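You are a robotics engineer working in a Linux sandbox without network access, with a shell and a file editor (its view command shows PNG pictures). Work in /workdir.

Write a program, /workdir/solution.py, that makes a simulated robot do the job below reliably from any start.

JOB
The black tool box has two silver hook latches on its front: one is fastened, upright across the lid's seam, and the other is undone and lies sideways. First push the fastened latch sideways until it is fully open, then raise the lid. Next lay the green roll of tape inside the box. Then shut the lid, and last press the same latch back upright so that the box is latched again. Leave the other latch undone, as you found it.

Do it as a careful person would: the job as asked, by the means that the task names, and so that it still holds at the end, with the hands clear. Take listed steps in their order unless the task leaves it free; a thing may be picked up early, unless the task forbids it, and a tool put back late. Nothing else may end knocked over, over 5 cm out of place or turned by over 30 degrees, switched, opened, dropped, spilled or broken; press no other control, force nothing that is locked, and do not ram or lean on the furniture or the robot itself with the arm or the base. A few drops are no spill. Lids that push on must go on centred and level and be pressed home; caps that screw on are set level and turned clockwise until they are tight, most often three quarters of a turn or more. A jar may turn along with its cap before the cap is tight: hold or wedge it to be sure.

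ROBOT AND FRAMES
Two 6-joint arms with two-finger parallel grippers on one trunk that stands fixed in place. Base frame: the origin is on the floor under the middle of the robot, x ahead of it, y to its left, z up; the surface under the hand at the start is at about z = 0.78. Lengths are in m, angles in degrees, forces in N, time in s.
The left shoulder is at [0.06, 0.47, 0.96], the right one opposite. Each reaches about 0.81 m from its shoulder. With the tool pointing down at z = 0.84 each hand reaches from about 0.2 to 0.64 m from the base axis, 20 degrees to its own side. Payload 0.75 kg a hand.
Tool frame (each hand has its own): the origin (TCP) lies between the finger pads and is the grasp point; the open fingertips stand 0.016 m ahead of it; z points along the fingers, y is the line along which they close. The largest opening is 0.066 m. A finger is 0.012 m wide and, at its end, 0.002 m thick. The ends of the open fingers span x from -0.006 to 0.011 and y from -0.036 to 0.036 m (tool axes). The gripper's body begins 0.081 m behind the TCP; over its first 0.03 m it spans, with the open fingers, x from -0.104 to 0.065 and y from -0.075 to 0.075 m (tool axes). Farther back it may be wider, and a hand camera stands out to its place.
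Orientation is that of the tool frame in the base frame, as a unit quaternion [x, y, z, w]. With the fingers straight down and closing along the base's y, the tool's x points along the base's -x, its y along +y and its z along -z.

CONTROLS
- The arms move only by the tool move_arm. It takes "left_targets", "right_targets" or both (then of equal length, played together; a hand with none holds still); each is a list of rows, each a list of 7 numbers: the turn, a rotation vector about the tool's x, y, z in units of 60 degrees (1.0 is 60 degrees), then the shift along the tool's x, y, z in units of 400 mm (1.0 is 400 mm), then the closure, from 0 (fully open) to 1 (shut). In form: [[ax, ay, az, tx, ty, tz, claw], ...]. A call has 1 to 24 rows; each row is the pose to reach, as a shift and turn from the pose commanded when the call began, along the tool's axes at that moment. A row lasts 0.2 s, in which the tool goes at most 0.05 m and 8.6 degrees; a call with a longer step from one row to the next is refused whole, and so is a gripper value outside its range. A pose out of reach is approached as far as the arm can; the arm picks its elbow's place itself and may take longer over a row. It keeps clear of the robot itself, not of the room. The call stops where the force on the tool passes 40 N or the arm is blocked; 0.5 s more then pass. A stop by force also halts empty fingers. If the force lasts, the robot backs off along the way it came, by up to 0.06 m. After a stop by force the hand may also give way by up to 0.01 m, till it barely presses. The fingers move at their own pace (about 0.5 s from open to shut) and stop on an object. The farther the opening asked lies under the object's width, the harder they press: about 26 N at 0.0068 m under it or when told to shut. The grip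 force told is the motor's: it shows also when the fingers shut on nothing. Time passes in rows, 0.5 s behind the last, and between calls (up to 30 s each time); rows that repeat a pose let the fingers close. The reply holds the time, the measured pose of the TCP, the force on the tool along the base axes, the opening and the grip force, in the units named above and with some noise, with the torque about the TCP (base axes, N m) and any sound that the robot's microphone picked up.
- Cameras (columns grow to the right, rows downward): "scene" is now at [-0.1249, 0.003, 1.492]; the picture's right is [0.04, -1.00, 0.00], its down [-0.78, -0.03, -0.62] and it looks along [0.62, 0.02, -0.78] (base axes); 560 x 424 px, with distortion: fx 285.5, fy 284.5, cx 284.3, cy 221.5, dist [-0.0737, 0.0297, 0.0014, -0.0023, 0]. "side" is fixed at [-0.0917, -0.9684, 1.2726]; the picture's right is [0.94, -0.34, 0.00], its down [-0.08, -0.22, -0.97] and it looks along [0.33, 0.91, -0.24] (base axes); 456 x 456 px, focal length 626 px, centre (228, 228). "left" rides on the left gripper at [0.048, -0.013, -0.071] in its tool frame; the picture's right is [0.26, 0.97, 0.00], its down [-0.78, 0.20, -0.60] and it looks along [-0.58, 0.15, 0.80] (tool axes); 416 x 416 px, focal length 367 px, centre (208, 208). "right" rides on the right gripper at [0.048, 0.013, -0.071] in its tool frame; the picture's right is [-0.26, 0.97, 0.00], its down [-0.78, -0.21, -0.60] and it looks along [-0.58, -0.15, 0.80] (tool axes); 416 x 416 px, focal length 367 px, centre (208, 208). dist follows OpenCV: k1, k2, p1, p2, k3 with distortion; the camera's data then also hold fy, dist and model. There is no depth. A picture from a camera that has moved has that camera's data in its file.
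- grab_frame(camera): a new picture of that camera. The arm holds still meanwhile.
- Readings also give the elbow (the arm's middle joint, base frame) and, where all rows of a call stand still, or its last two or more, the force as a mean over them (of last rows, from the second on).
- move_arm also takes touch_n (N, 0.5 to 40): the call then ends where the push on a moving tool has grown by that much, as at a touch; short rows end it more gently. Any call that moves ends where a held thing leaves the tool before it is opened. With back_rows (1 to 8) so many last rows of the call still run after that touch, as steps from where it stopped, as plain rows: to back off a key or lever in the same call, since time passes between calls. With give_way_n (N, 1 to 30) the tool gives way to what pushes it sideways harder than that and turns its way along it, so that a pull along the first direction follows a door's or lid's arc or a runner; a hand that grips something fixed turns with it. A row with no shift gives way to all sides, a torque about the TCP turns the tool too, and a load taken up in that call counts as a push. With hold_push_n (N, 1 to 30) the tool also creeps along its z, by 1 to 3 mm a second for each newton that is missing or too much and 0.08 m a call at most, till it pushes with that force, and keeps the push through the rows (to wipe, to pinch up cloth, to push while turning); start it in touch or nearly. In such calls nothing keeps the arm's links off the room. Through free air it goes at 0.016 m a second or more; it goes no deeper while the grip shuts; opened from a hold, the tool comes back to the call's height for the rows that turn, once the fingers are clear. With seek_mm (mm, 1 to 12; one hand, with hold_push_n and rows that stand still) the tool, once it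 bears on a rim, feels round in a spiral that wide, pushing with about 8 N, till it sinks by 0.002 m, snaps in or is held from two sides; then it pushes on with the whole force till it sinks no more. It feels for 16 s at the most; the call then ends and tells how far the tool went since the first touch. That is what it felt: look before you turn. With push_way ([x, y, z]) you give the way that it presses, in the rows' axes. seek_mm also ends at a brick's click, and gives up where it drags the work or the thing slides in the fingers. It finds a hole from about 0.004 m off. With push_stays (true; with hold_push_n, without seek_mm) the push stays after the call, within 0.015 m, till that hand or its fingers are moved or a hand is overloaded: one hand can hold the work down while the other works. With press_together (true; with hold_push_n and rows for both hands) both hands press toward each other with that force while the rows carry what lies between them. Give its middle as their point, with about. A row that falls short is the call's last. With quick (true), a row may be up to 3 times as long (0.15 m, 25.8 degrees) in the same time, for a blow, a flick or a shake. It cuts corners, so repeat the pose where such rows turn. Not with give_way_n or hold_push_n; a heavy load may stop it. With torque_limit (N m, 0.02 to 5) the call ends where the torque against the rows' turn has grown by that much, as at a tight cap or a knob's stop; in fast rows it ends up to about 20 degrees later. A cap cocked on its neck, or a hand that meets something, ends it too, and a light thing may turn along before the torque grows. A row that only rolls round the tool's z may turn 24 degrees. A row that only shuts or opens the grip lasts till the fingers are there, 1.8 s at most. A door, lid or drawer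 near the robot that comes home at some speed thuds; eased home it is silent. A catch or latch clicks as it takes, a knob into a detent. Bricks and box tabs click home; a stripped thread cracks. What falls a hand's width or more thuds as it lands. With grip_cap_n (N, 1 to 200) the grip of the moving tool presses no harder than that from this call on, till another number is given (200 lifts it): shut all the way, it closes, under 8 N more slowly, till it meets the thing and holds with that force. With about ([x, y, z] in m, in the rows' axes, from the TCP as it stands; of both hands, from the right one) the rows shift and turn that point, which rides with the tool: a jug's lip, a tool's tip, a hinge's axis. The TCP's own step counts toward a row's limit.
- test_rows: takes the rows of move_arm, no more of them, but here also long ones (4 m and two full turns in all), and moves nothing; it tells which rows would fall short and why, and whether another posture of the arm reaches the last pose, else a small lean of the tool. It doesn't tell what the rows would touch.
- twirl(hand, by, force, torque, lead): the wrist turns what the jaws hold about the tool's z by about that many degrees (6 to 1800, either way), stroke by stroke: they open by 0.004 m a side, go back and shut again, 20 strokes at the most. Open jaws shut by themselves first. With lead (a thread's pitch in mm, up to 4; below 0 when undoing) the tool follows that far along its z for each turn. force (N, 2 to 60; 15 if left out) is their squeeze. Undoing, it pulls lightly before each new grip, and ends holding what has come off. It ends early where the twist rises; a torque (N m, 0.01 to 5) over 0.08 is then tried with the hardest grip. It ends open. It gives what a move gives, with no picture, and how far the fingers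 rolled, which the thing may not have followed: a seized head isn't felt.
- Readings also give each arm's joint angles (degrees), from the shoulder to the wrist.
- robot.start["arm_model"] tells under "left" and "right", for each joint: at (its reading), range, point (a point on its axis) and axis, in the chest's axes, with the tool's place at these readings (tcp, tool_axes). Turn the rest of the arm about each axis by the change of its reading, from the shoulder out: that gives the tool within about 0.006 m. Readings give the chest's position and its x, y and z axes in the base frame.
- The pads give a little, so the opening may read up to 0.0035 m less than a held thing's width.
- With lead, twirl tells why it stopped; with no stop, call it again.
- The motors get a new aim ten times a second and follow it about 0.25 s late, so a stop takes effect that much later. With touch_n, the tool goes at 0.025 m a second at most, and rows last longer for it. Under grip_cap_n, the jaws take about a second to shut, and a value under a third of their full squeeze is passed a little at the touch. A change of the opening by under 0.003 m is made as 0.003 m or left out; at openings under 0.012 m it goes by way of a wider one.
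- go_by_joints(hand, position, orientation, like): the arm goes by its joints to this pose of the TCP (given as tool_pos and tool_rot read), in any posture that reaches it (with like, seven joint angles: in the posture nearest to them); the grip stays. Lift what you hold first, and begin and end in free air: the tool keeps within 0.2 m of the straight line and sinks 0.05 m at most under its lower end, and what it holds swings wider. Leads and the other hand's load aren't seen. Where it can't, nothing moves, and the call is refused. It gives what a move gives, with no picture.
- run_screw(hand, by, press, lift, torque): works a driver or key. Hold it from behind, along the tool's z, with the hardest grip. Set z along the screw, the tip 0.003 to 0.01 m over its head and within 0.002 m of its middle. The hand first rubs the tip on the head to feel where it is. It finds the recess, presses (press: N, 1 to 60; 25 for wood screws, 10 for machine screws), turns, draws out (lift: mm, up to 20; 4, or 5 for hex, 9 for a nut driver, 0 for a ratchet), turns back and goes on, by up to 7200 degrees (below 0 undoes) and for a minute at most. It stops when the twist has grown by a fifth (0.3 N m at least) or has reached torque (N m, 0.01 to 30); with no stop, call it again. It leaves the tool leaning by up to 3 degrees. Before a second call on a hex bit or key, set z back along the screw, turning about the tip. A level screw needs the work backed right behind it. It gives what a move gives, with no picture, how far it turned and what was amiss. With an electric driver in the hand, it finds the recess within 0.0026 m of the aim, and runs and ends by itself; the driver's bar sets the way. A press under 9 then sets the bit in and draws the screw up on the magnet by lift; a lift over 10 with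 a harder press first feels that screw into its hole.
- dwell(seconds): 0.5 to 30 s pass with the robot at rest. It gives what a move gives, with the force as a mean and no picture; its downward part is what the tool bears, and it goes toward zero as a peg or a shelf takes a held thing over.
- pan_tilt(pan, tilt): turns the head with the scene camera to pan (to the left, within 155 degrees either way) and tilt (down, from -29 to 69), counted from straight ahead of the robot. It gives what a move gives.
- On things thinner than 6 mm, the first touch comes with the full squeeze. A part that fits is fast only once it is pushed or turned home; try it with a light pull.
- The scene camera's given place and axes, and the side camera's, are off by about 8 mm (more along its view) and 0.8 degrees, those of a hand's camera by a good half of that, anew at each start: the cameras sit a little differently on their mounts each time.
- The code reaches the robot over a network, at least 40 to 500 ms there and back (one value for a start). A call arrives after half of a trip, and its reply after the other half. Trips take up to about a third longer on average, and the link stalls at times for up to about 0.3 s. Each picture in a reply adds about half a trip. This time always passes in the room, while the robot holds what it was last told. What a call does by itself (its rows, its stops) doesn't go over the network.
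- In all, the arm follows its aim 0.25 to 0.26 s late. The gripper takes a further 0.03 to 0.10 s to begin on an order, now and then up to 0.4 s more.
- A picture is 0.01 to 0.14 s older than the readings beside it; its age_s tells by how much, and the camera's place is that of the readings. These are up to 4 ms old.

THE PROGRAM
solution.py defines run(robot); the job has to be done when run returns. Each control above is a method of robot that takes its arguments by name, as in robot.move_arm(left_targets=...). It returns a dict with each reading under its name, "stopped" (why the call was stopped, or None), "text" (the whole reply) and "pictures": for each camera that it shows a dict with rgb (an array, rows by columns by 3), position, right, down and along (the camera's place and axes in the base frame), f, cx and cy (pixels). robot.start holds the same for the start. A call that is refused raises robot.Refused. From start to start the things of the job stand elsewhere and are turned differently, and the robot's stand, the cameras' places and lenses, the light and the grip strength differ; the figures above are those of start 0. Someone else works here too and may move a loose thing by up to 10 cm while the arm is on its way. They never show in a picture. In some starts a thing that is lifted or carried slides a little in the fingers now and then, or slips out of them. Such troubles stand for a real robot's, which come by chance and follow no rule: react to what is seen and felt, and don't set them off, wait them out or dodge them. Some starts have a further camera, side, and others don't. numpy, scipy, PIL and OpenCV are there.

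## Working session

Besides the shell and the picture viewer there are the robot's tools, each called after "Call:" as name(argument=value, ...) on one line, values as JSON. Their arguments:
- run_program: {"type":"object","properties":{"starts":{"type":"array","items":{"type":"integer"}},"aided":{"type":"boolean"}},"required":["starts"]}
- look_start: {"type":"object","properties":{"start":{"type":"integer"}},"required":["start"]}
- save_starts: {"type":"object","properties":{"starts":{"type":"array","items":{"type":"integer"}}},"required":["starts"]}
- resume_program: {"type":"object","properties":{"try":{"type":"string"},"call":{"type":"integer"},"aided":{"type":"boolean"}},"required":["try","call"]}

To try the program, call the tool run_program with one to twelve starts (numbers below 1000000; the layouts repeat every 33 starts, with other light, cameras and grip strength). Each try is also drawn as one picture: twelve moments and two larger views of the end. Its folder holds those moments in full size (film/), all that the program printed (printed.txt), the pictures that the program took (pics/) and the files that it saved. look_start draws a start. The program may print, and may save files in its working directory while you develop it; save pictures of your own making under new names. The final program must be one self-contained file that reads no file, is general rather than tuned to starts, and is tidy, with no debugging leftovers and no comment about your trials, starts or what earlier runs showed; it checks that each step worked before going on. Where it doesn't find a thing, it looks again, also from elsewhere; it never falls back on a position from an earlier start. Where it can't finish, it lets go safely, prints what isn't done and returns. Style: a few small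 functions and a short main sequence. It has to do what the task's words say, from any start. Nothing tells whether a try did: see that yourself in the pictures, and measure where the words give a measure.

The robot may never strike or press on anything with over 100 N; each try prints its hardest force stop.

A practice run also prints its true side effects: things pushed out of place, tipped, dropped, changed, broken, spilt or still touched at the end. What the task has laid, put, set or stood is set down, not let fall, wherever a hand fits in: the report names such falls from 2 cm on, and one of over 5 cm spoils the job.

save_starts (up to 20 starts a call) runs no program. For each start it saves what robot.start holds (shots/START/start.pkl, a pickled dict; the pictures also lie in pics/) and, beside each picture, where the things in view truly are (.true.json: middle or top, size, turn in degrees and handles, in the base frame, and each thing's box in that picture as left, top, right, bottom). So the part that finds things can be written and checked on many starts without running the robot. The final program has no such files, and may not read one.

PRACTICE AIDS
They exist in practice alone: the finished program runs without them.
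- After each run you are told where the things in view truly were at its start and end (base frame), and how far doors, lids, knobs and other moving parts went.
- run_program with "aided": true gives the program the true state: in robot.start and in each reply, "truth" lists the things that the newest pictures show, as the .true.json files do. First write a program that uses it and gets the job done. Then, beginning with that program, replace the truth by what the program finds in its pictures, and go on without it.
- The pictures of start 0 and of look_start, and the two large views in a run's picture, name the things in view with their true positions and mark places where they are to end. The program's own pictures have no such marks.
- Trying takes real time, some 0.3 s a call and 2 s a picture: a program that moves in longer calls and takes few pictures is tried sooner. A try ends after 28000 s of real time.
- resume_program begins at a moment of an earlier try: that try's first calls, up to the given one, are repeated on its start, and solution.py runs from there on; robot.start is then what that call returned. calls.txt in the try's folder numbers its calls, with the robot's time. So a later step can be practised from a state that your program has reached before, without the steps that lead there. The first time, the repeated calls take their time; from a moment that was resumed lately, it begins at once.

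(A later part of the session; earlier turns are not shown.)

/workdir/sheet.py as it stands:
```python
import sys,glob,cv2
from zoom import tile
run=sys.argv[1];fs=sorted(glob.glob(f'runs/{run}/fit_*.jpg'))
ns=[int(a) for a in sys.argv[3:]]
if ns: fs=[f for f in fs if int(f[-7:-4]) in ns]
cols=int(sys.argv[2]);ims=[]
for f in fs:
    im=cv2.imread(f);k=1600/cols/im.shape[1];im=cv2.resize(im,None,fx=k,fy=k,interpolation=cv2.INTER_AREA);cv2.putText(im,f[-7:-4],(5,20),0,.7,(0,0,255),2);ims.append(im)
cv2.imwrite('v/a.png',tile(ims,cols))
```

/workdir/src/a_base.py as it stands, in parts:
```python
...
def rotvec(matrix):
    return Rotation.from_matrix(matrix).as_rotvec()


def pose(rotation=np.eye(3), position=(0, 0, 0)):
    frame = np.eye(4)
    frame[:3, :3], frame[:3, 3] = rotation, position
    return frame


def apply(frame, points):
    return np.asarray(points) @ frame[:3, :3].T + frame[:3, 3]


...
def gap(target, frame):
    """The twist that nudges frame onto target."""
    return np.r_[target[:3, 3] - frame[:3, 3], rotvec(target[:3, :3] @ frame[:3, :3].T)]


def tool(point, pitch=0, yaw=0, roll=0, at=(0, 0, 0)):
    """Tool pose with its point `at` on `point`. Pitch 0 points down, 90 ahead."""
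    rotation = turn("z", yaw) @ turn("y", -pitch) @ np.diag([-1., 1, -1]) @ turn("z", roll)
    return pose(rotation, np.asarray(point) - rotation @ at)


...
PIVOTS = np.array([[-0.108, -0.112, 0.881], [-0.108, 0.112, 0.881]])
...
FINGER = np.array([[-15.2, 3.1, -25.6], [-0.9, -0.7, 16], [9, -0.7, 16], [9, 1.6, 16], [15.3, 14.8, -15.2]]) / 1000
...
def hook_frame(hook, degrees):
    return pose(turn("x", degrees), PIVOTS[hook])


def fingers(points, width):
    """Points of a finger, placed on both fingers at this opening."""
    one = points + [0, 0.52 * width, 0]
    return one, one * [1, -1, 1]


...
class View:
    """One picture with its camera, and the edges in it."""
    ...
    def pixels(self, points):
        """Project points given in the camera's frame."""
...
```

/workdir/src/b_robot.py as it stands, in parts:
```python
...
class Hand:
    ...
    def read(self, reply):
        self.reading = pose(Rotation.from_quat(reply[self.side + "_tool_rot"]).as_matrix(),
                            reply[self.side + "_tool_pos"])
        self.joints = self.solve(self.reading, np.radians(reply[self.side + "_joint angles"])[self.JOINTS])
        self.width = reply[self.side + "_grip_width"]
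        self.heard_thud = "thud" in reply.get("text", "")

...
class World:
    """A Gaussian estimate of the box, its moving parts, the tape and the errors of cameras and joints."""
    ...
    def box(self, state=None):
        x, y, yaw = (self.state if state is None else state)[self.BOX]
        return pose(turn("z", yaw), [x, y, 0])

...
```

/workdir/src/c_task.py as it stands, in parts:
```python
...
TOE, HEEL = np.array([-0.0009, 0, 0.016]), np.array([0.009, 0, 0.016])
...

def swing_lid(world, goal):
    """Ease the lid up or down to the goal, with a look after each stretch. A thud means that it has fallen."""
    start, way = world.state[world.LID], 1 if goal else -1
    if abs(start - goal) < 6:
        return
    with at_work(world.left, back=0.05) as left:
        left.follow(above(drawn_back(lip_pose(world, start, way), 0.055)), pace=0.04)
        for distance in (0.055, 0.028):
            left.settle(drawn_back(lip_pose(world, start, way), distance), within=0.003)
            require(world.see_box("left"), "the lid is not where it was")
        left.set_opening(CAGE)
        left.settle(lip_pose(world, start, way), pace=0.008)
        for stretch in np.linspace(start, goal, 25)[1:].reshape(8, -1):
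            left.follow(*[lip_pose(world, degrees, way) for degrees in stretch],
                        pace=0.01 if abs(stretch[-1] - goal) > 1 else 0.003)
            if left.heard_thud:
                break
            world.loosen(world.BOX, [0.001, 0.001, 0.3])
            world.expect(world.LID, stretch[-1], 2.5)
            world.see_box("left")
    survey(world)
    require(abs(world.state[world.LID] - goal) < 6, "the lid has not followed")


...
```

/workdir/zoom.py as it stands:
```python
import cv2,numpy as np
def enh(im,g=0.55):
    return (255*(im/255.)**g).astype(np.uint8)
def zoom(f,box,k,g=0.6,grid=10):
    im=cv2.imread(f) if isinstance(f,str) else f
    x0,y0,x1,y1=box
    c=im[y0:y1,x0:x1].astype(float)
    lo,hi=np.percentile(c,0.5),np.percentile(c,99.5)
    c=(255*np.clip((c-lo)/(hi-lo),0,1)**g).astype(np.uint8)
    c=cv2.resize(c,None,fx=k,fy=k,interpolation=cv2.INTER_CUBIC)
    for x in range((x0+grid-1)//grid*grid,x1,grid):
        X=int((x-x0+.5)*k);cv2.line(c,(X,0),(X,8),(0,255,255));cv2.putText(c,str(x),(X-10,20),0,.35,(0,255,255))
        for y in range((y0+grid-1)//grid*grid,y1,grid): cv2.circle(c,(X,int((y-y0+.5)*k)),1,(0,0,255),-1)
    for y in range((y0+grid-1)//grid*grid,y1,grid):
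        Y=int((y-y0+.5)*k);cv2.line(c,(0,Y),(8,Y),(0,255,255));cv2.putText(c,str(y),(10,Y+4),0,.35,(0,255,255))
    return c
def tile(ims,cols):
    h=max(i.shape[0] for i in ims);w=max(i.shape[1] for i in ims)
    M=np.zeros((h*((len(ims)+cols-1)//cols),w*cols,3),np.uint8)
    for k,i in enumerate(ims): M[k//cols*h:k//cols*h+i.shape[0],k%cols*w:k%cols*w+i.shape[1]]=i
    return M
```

View /workdir/v/a.png

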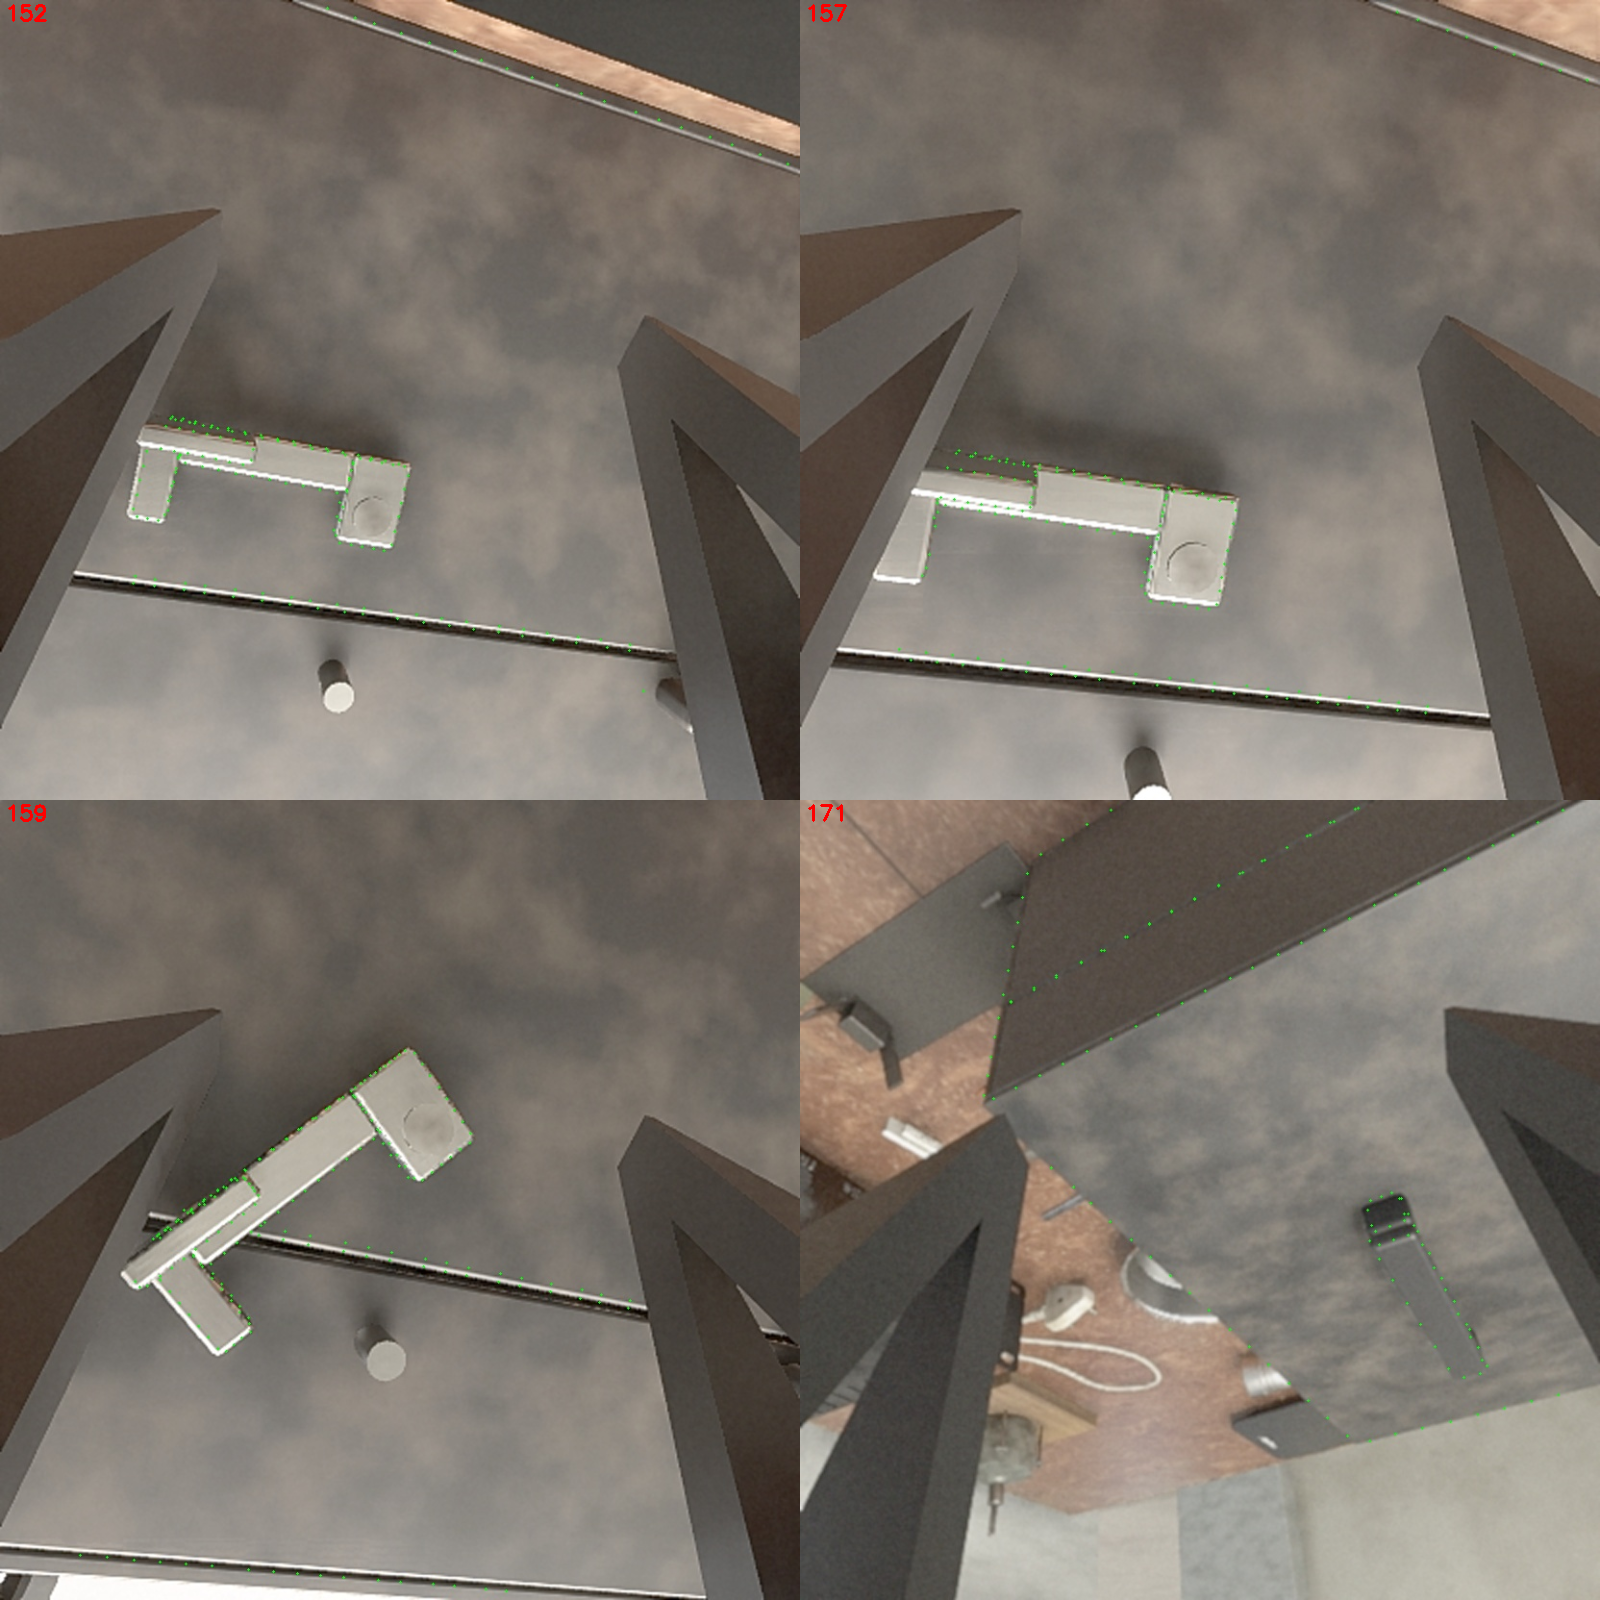

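```bash
cd /workdir && cat > geo.py <<'EOF'
import pickle, glob, sys, numpy as np
exec(open('src/a_base.py').read() + open('src/b_robot.py').read() + open('src/c_task.py').read())
np.set_printoptions(precision=1, suppress=True, linewidth=200)
class R: pass
def load(run):
    L = pickle.load(open('runs/%s/log.pkl' % run, 'rb')); r = R(); r.start = L['start']; return L, World(r)
if __name__ == '__main__':
    L, w = load(sys.argv[1]); h = w.left
    for e in L['log']:
        if e['n'] in map(int, sys.argv[2:]):
            w.state = e['after']; h.joints = e['hands']['left']['joints']; h.errors = w.state[w.ERRORS['left']]
            f = inv(pose(position=PIVOTS[0])) @ inv(w.box()) @ h.frame
            print(e['n'], 'latch', w.state[4], 'joints', np.degrees(h.joints), 'errors', np.degrees(h.errors))
            print('  mount', gap(e['hands']['left']['mount'], h.nominal_mount) * [1000, 1000, 1000, 57, 57, 57])
            print('  rot', np.degrees(rotvec(f[:3, :3] @ tool([0, 0, 0], 55, 5)[:3, :3].T)))
            print(apply(f, fingers(FINGER, 0.066)[1]) * 1000)
    print(np.degrees(h.limits))
    for m in L['moves']:
        if m['side'] == 'left' and int(sys.argv[2]) - 3 <= m['n'] <= int(sys.argv[-1]) + 1: print(m['n'], np.degrees(m['q']), np.degrees(m['lead']), np.degrees(m['sag']), m['err'] * [1000, 1000, 1000, 57, 57, 57])
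EOF
python3 geo.py 020_start23 152 157 159
```

```text
152 latch 91.06255221262063 joints [ 88.7  45.5  78.6 -59.9  74.8 120.2] errors [ 0.1 -0.7  0.2  1.7 -1.1 -0.5]
  mount [  5.8  -5.2 -12.6   0.4  -0.    0.1]
  rot [ 0.2  0.2 -0.1]
[[-64.7 -46.9  -4.5]
 [-39.4 -40.7 -40.2]
 [-45.1 -41.2 -48.3]
 [-44.9 -43.5 -48.3]
 [-72.8 -59.2 -35.5]]
157 latch 90.41474870583296 joints [ 85.   45.4  79.1 -61.7  71.9 118.3] errors [ 0.1 -0.8  0.3  2.  -1.2 -0.5]
  mount [  5.8  -5.2 -12.6   0.4  -0.    0.1]
  rot [ 0.6  0.5 -0.2]
[[-32.5 -44.2  -6.1]
 [ -7.3 -37.9 -41.8]
 [-13.  -38.3 -49.9]
 [-12.8 -40.6 -49.9]
 [-40.7 -56.3 -37.1]]
159 latch 40.107605599286764 joints [ 84.9  41.1  79.  -60.2  74.1 115. ] errors [-0.  -0.8  0.2  1.8 -1.2 -0.4]
  mount [  5.8  -5.2 -12.6   0.4  -0.    0.1]
  rot [-0.4  0.4  0.4]
[[-30.7 -41.8  33.9]
 [ -5.6 -35.8  -1.9]
 [-11.3 -36.4 -10. ]
 [-11.1 -38.7 -10. ]
 [-38.8 -54.5   3.1]]
[[-175. -104.    2. -175. -105. -175.]
 [ 175.   70.  178.  175.  126.  175.]]
150 [ 88.4  44.8  79.6 -59.7  74.  120.2] [-0.2  0.7 -0.8  0.   0.4 -0.1] [ 0.  -0.2 -0.4  0.2  0.1 -0.3] [ 1.   1.9 -0.1  0.   0.4 -0.2]
151 [ 88.7  45.5  78.6 -59.9  74.8 120.2] [ 0.1  0.5 -0.5  0.   0.1 -0. ] [-0.1 -0.4 -0.1  0.2 -0.2 -0.2] [-0.4 -0.3 -0.6  0.2 -0.1  0. ]
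153 [ 85.   45.5  78.7 -61.3  71.9 117.9] [-0.6 -1.8  0.6 -0.3 -0.3  0.2] [-0.4 -0.9  0.1 -0.1 -0.   0.4] [-3.4 -1.4 -4.   0.6  0.4 -0.6]
154 [ 85.   45.5  78.9 -61.7  71.9 118.3] [-0.9 -2.3  0.5 -0.4  0.5  0.9] [-0.7 -1.4  0.1 -0.2  0.2  0.7] [-3.  -0.5 -4.6  0.6  0.2 -0.6]
155 [ 85.   45.5  79.1 -61.8  71.9 118.4] [-1.2 -2.7  0.3 -0.3  0.6  1.1] [-1.  -1.8  0.1 -0.2  0.3  0.9] [-3.  -0.1 -4.5  0.6  0.1 -0.6]
156 [ 85.   45.4  79.1 -61.7  71.9 118.3] [-1.5 -3.  -0.5 -0.   0.8  1.3] [-1.4 -2.1 -0.1 -0.2  0.5  1.1] [-3.2 -0.1 -4.2  0.6  0.2 -0.6]
158 [ 84.9  41.1  79.  -60.2  74.1 115. ] [-1.7 -2.8  0.1 -0.7  0.6  0.8] [-1.4 -2.1 -0.1 -0.2  0.5  1.1] [-3.   1.8 -0.8 -0.   0.6  0.4]
160 [ 84.7  35.8  83.4 -59.8  74.8 112.7] [ 0.  0. -0.  0.  0. -0.] [0. 0. 0. 0. 0. 0.] [-1.8  1.2 -7.8  0.9  0.6  0. ]
```

```bash
cd /workdir && cat > mounts.py <<'EOF'
from geo import *
for d in sorted(glob.glob('runs/020_*')):
    L, w = load(d[5:]); e = [e for e in L['log'] if e['camera'] == 'left'][0]
    print(d[5:].ljust(12), *[(inv(h.nominal_mount) @ e['hands'][s]['mount'])[:3, 3] * 1000 for s, h in w.hands.items()])
L, w = load('020_start23')
ims = []
for n in (157, 159):
    e = [e for e in L['log'] if e['n'] == n][0]; v = View(e['picture']); k = 2
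    im = cv2.resize((255 * (v.rgb[..., ::-1] / 255.) ** .6).astype(np.uint8), None, fx=k, fy=k, interpolation=cv2.INTER_CUBIC)
    for o in fingers(FINGER, e['hands']['left']['width']):
        p = (v.pixels(apply(inv(e['hands']['left']['mount']), o)) + .5) * k
        cv2.polylines(im, [np.rint(p).astype(np.int32)], False, (0, 255, 0), 1)
    ims.append(im)
cv2.imwrite('v/a.png', np.hstack(ims))
EOF
python3 mounts.py
```

```text
020_start0   [-0.1  2.  -8.5] [2.6 2.1 0.6]
020_start11  [-3.5  1.3 -5.7] [  0.5   2.7 -11.3]
020_start14  [ 1.4 -1.7 -8.1] [ 1.   1.3 -2.6]
020_start16  [-0.7  5.3  0.2] [ 4.5 -0.5 -4.2]
020_start18  [ 3.3  1.7 -0.4] [-0.9 -5.5  1.8]
020_start20  [ 4.2 -1.9 -2. ] [ 0.  -3.4 -6.4]
020_start23  [ -3.5   1.9 -14.2] [ -3.8   1.1 -11. ]
020_start24  [-2.7  1.5  0.5] [-0.1 -2.7 -0.5]
020_start27  [3.8 2.7 8. ] [ 4.9 -1.5  0.8]
020_start30  [-1.1  5.6 -5.3] [-0.1 -1.6  1.3]
020_start31  [ 7.4 -0.6  6.1] [ -1.2   3.3 -10.5]
020_start6   [-0.2 -1.  -2.7] [ 0.8  2.1 -1.4]
```

View /workdir/v/a.png

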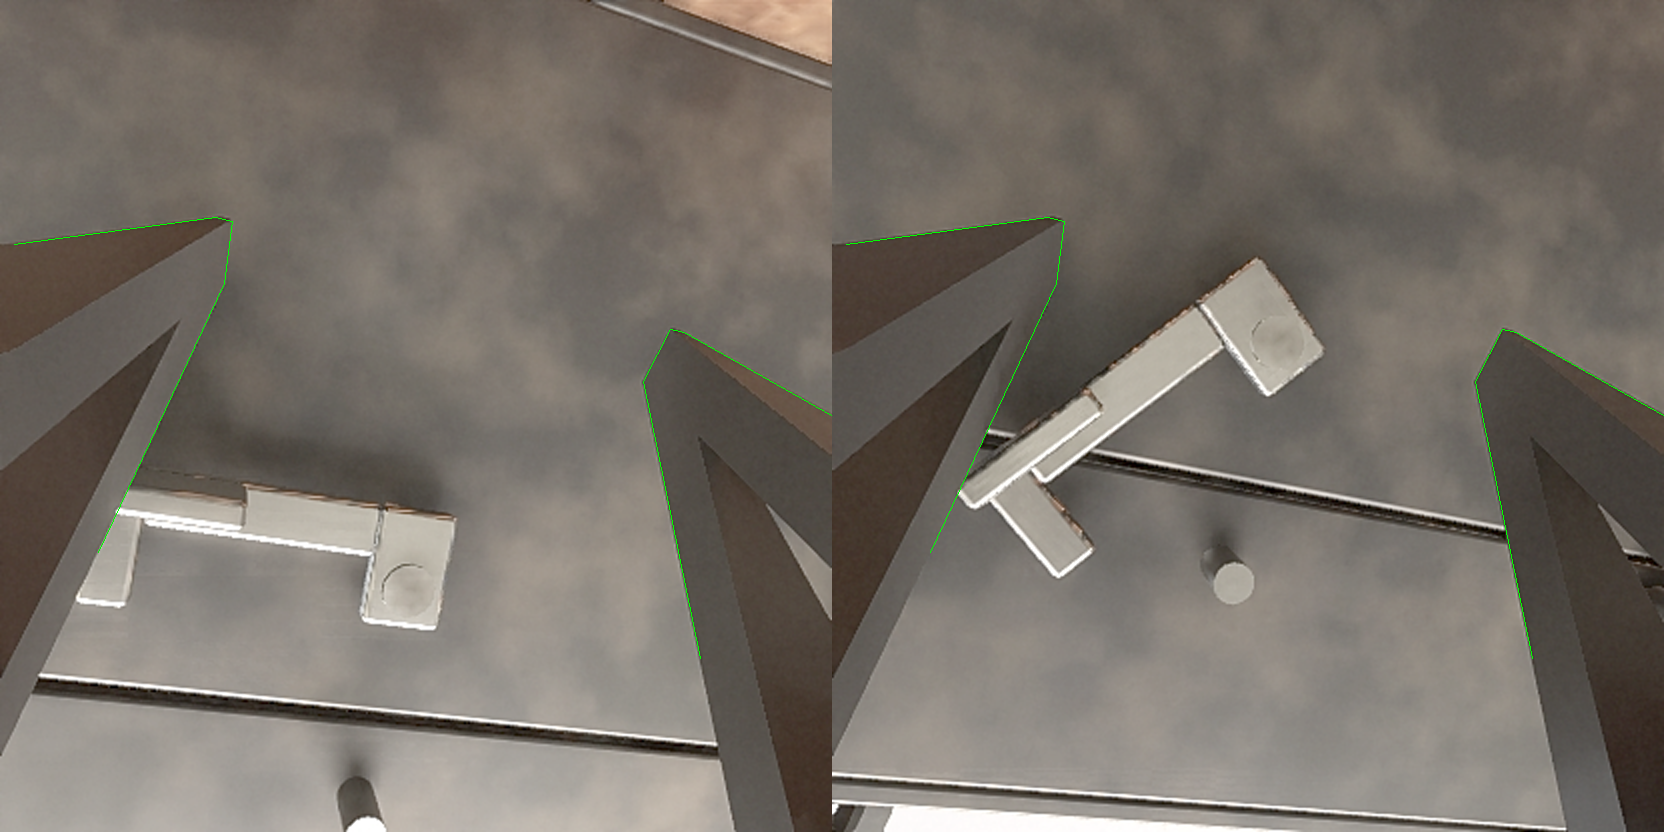

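```bash
cd /workdir && cat > contact.py <<'EOF'
from geo import *
for d in sorted(sum([glob.glob('runs/%s_*' % a) for a in sys.argv[1:]], [])):
    L, w = load(d[5:]); h = w.left; out = []; prev = None
    for e in L['log']:
        if 'latch' not in e: continue
        a = e['latch']
        if prev is not None and 5 < a < prev - 4:
            w.state = e['after']; h.joints = e['hands']['left']['joints']; h.errors = w.state[w.ERRORS['left']]
            f = inv(h.frame) @ w.box() @ hook_frame(0, a)
            p = apply(f, [-0.016, -0.012, 0.046]) * 1000
            edge = -0.9 + (p[2] - 16) * 14.3 / 41.6
            tip = apply(inv(w.box()) @ h.frame, TOE + [0, -0.0335, 0])[0] * 1000 + 108
            out.append('%2.0f: y%5.1f z%5.1f gap%5.1f tip%5.1f' % (a, p[1], p[2], edge - p[0], tip))
        prev = a
    e = [e for e in L['log'] if e['camera'] == 'left'][0]
    print(d[5:].ljust(12), '%5.1f' % ((inv(h.nominal_mount) @ e['hands']['left']['mount'])[2, 3] * 1000), ' | '.join(out))
EOF
python3 contact.py 016 017 020 | sort -k2,2n
```

```text
020_start23  -14.2 40: y-35.8 z -9.7 gap  8.9 tip -5.6 | 11: y-19.5 z 95.7 gap117.4 tip-129.6
016_start29  -14.1 63: y-41.2 z -2.0 gap  3.1 tip -7.3 | 27: y-34.7 z -0.4 gap  0.4 tip -6.2
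016_start21  -13.8 59: y-40.1 z -1.0 gap  8.3 tip-10.8 | 24: y-33.6 z  0.4 gap -2.6 tip -4.8
016_start17  -10.9 60: y-40.5 z -4.8 gap  1.3 tip -4.6 | 25: y-33.8 z  2.1 gap -4.6 tip -4.8
017_start26  -10.3 67: y-41.1 z -2.3 gap  0.8 tip -5.9 | 39: y-39.7 z -3.6 gap  2.5 tip -6.0 |  9: y-34.8 z -1.8 gap  0.7 tip -5.5
020_start0    -8.5 69: y-41.7 z -1.0 gap -0.3 tip -6.0 | 39: y-41.4 z -2.9 gap  4.6 tip -7.6 |  7: y-34.1 z -1.6 gap  1.6 tip -6.1
016_start25   -8.4 62: y-42.0 z -3.9 gap  1.4 tip -5.3 | 27: y-35.3 z -0.8 gap -0.5 tip -5.5
020_start14   -8.1 78: y-43.0 z  5.5 gap  0.0 tip-10.4 | 56: y-45.1 z  5.4 gap  3.6 tip-12.4 | 15: y-36.7 z  1.9 gap  7.4 tip-11.7
016_start32   -7.9 61: y-40.5 z -3.4 gap  1.4 tip -5.4 | 23: y-33.8 z  2.5 gap -2.1 tip -6.4
020_start11   -5.7 65: y-43.6 z -1.5 gap  1.9 tip -7.2 | 35: y-39.3 z -4.1 gap  2.7 tip -5.6
016_start5    -5.6 64: y-43.8 z -0.6 gap  2.6 tip -8.2 | 28: y-33.7 z  0.2 gap -3.9 tip -3.9
017_start4    -5.5 78: y-44.2 z -0.5 gap -0.8 tip -6.3 | 52: y-46.2 z  1.5 gap  4.8 tip-10.8 | 14: y-37.2 z -0.6 gap  8.1 tip-10.7
020_start30   -5.3 84: y-44.7 z  1.6 gap -1.5 tip -7.2 | 67: y-49.6 z  7.4 gap  3.4 tip-13.7 | 23: y-40.6 z  3.6 gap 10.3 tip-14.5
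017_start28   -4.6 76: y-42.9 z  2.5 gap  1.8 tip -9.5 | 48: y-44.0 z  1.9 gap  4.2 tip-10.6 | 10: y-35.3 z  0.3 gap  4.8 tip -9.2
016_start10   -3.4 77: y-43.2 z  2.3 gap  0.6 tip -8.8 | 52: y-41.1 z  4.6 gap  3.0 tip-11.4 | 22: y-35.8 z  5.4 gap  2.4 tip-11.0 |  5: y-39.1 z  6.0 gap-23.5 tip  2.7
017_start10   -3.4 81: y-42.7 z  0.3 gap -0.6 tip -6.8 | 66: y-48.5 z  5.1 gap  1.6 tip-11.4 | 24: y-41.1 z  2.9 gap 10.8 tip-14.6
016_start13   -2.9 66: y-39.6 z -0.5 gap -0.2 tip -6.3 | 30: y-34.4 z -0.8 gap -1.7 tip -4.7
016_start22   -2.8 62: y-41.3 z -3.3 gap  2.1 tip -6.2 | 27: y-35.9 z -0.7 gap  1.3 tip -6.5
017_start6    -2.7 83: y-50.0 z  7.2 gap -1.5 tip-11.0
020_start6    -2.7 80: y-41.7 z  0.8 gap -0.8 tip -7.0 | 66: y-47.3 z  9.2 gap  4.3 tip-15.2 | 25: y-39.7 z  0.8 gap  5.9 tip-10.6
020_start20   -2.0 80: y-43.2 z  1.1 gap -0.9 tip -7.2 | 59: y-46.5 z  4.1 gap  2.5 tip-11.1 | 19: y-38.9 z  0.1 gap  8.4 tip-11.4
020_start18   -0.4 74: y-41.1 z -0.7 gap  0.6 tip -6.8 | 43: y-40.2 z -1.1 gap  4.2 tip -8.5 | 11: y-34.6 z -0.5 gap  1.7 tip -6.9
016_start3     0.0 66: y-41.1 z  0.9 gap  1.8 tip -8.4 | 30: y-36.7 z  1.3 gap  3.1 tip -8.9
017_start3     0.0 72: y-42.7 z  0.6 gap  0.6 tip -7.7 | 39: y-41.1 z -0.1 gap  6.0 tip-10.1 |  7: y-34.2 z -0.2 gap  2.5 tip -7.5
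020_start16    0.2 69: y-41.8 z -0.6 gap  0.1 tip -6.5 | 37: y-40.5 z -3.4 gap  3.2 tip -6.4 |  7: y-33.3 z -1.2 gap -0.5 tip -5.0
020_start24    0.5 71: y-42.0 z -1.2 gap  0.5 tip -6.4 | 40: y-41.2 z -3.3 gap  3.9 tip -7.0 |  9: y-34.4 z -1.3 gap  2.7 tip -6.8
017_start1     0.8 71: y-42.2 z -2.5 gap  0.4 tip -5.7 | 41: y-41.4 z -2.8 gap  4.8 tip -7.8 | 10: y-35.2 z -2.5 gap  3.5 tip -6.8
017_start7     2.4 67: y-42.7 z -0.4 gap  1.0 tip -7.3 | 35: y-39.6 z -2.4 gap  4.1 tip -7.7 |  6: y-33.6 z -0.1 gap -0.1 tip -6.0
017_start2     3.5 77: y-44.3 z  3.9 gap -0.5 tip -9.2 | 51: y-45.2 z  3.7 gap  4.0 tip-11.5 | 11: y-35.7 z  0.8 gap  6.2 tip-10.4
017_start9     3.5 74: y-42.7 z -2.0 gap -0.9 tip -5.3 | 41: y-41.5 z -3.2 gap  4.2 tip -7.6 |  9: y-34.9 z -2.5 gap  4.4 tip -7.3
017_start15    5.6 66: y-42.2 z -1.7 gap  0.3 tip -6.0 | 36: y-39.5 z -4.1 gap  2.0 tip -5.5 |  7: y-33.3 z -1.8 gap -2.7 tip -3.5
020_start31    6.1 80: y-42.9 z  3.6 gap -2.9 tip -7.5 | 55: y-46.0 z  5.0 gap  3.4 tip-12.0 | 14: y-36.6 z  1.4 gap  6.9 tip-11.2
016_start8     6.4 64: y-41.5 z -3.5 gap  0.3 tip -5.0 | 27: y-34.2 z  3.0 gap -1.7 tip -6.9
016_start19    6.9 72: y-43.0 z -1.7 gap  1.4 tip -6.8 | 36: y-35.3 z  0.9 gap  0.7 tip -7.2
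017_start19    6.9 81: y-43.0 z  6.7 gap  1.5 tip-11.9 | 64: y-47.7 z  6.5 gap  3.3 tip-13.1 | 20: y-39.2 z  2.1 gap  9.7 tip-13.4
020_start27    8.0 68: y-43.0 z -1.9 gap  0.9 tip -6.3 | 37: y-40.9 z -2.1 gap  5.7 tip -8.6 |  7: y-34.4 z -0.8 gap  2.0 tip -6.8
```

```bash
cd /workdir && python3 sheet.py 020_start30 3 35 38 60 64 67 89
```

```text
(no output)
```

View /workdir/v/a.png

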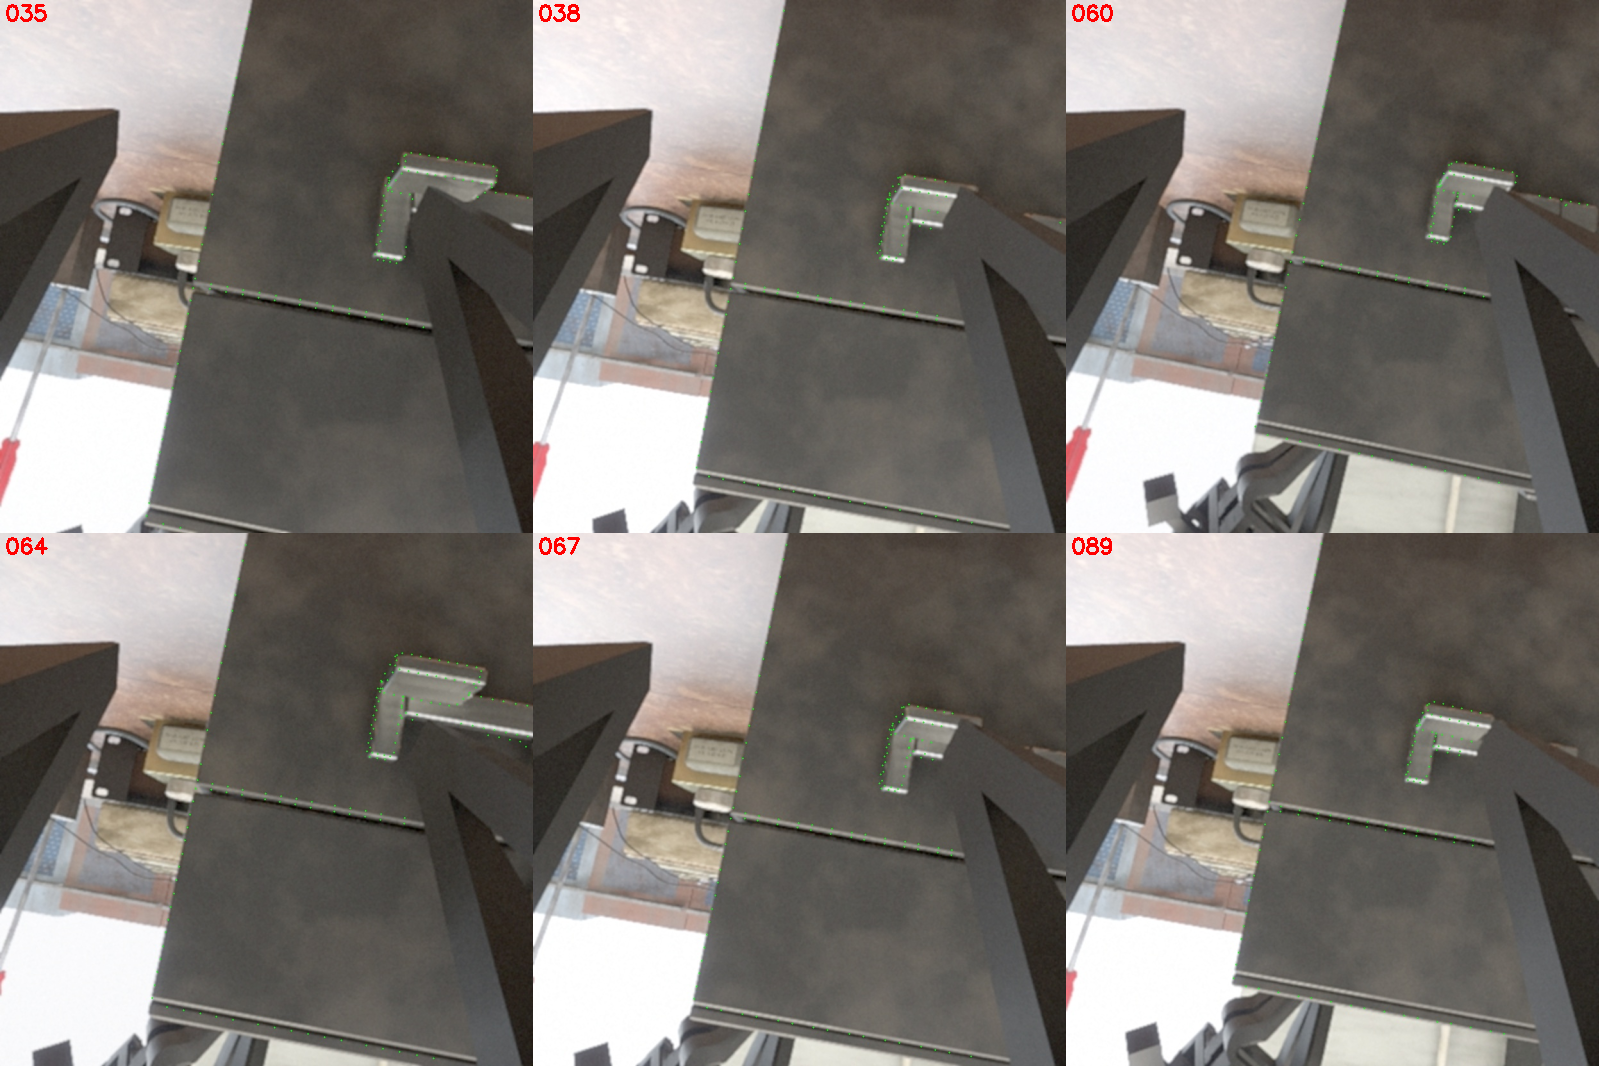

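```bash
cd /workdir && nproc && cat > matches.py <<'EOF'
from geo import *
import collections
C = collections.defaultdict(list)
for d in sorted(sum([glob.glob('runs/%s_*' % a) for a in sys.argv[1:]], [])):
    if d.endswith('017_start6'): continue
    L, w = load(d[5:])
    for e in L['log']:
        if 'match' not in e: continue
        wd = e['hands']['left']['width']; lid = e['state'][3]; key = e['where'] + ' ' + e['camera']
        if e['where'] == 'swing_lid': key += ' approach %d' % (105 * (lid > 50)) if wd > 0.05 else ' mid %3d %s' % (round(lid / 13.1) * 13.1, '')
        elif e['where'] == 'survey': key += ' %d' % (105 * (e['after'][3] > 50))
        elif 'latch' in e['where']: key += ' %d' % (round(e['after'][4] / 45) * 45)
        C[key].append((float(e['match']), d[5:], e['n']))
for k in sorted(C):
    v = sorted(C[k]); print(k.ljust(30), len(v), 'med %.2f' % v[len(v) // 2][0], ' '.join('%.2f(%s:%d)' % (a, b.replace('_start', '/')[1:], c) for a, b, c in v[:6]))
EOF
python3 matches.py 016 017 020
```

```text
2
box_held right                 74 med 0.88 0.73(16/13:141) 0.76(17/15:141) 0.76(20/30:13) 0.77(20/16:13) 0.78(16/13:13) 0.78(16/25:12)
face_latch left 0              72 med 0.82 0.74(17/9:6) 0.75(16/5:6) 0.75(17/1:6) 0.75(17/19:18) 0.75(16/13:19) 0.76(20/27:6)
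face_latch left 90             37 med 0.87 0.64(16/3:156) 0.73(17/9:144) 0.74(16/21:145) 0.74(16/5:146) 0.77(17/4:149) 0.79(20/30:84)
lay_in_box right               35 med 0.89 0.76(20/20:95) 0.79(16/10:89) 0.79(17/19:90) 0.80(16/19:97) 0.80(20/16:92) 0.82(17/28:87)
pick_tape right                113 med 1.00 0.20(20/0:84) 0.40(16/19:79) 0.96(16/13:86) 0.96(20/16:81) 0.97(16/22:75) 0.97(16/22:78)
stow_tape right                35 med 1.00 0.98(17/1:99) 0.99(20/23:101) 0.99(20/24:97) 1.00(16/10:97) 1.00(16/13:103) 1.00(16/17:97)
survey scene 0                 181 med 0.94 0.78(16/13:5) 0.78(16/3:70) 0.79(16/3:68) 0.85(16/13:11) 0.85(16/13:139) 0.87(16/13:39)
survey scene 105               110 med 0.90 0.84(16/25:71) 0.84(16/25:73) 0.84(16/25:104) 0.84(17/9:69) 0.85(20/18:108) 0.85(20/27:79)
swing_latch left 0             172 med 0.83 0.67(16/25:26) 0.72(16/10:21) 0.72(16/22:24) 0.73(17/4:24) 0.74(16/19:26) 0.74(16/13:23)
swing_latch left 45            120 med 0.85 0.72(16/19:28) 0.72(17/3:27) 0.76(20/6:158) 0.76(17/2:32) 0.76(20/11:28) 0.77(20/20:30)
swing_latch left 90            190 med 0.83 0.56(20/30:67) 0.61(20/30:38) 0.65(17/1:35) 0.65(20/30:89) 0.65(20/30:64) 0.66(20/30:60)
swing_lid left approach 0      72 med 0.87 0.65(16/3:76) 0.70(16/3:74) 0.72(16/32:46) 0.77(16/25:45) 0.77(20/6:52) 0.78(17/10:48)
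swing_lid left approach 105    72 med 0.78 0.59(20/31:110) 0.63(16/3:123) 0.65(16/13:114) 0.65(16/29:105) 0.65(20/31:122) 0.66(17/9:110)
swing_lid left mid   0         36 med 0.86 0.55(16/3:80) 0.63(16/3:49) 0.72(16/10:49) 0.74(16/22:50) 0.74(16/19:51) 0.78(20/31:143)
swing_lid left mid  13         70 med 0.84 0.63(16/19:53) 0.68(17/28:52) 0.70(16/10:51) 0.70(17/3:121) 0.72(20/11:54) 0.72(17/26:129)
swing_lid left mid  26         70 med 0.83 0.62(16/19:136) 0.66(16/3:139) 0.66(20/11:128) 0.67(16/32:54) 0.71(16/25:55) 0.72(17/1:126)
swing_lid left mid  39         70 med 0.82 0.58(16/32:124) 0.63(16/25:57) 0.63(16/32:56) 0.69(16/19:134) 0.71(17/10:56) 0.72(17/1:124)
swing_lid left mid  52         70 med 0.78 0.61(16/3:57) 0.63(16/25:59) 0.64(16/19:59) 0.66(16/29:60) 0.67(16/10:57) 0.67(20/20:126)
swing_lid left mid  65         70 med 0.76 0.51(20/31:62) 0.61(20/6:64) 0.63(20/18:64) 0.65(16/19:61) 0.65(17/2:64) 0.66(17/3:61)
swing_lid left mid  78         70 med 0.70 0.39(16/32:62) 0.43(16/3:62) 0.48(16/25:63) 0.50(16/19:63) 0.51(16/8:61) 0.51(16/29:64)
swing_lid left mid  91         60 med 0.68 0.42(20/31:66) 0.46(20/14:66) 0.47(20/11:66) 0.48(17/3:65) 0.48(17/4:64) 0.49(17/10:64)
swing_lid left mid 104         44 med 0.77 0.66(20/20:71) 0.67(16/3:127) 0.69(17/28:66) 0.69(17/15:70) 0.70(16/19:123) 0.70(16/32:114)
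swing_lid scene mid   0        1 med 0.84 0.84(16/3:81)
swing_lid scene mid  39        1 med 0.76 0.76(16/32:125)
swing_lid scene mid  52        1 med 0.84 0.84(16/3:58)
swing_lid scene mid  78        11 med 0.81 0.79(16/21:64) 0.79(16/5:65) 0.80(16/29:65) 0.80(16/32:63) 0.81(16/3:63) 0.81(16/17:63)
swing_lid scene mid  91        1 med 0.84 0.84(16/19:126)
```

```bash
cd /workdir && cat > pick.py <<'EOF'
import sys, cv2
from zoom import tile
ims = []; cols = int(sys.argv[1])
for a in sys.argv[2:]:
    r, rest = a.split('/'); s, n = rest.split(':')
    im = cv2.imread('runs/%03d_start%s/fit_%03d.jpg' % (int(r), s, int(n))); k = 1600 / cols / im.shape[1]
    im = cv2.resize(im, None, fx=k, fy=k, interpolation=cv2.INTER_AREA); cv2.putText(im, a, (5, 20), 0, .7, (0, 0, 255), 2); ims.append(im)
cv2.imwrite('v/a.png', tile(ims, cols))
EOF
python3 pick.py 2 20/31:110 16/3:123 16/13:114 16/29:105
```

```text
(no output)
```

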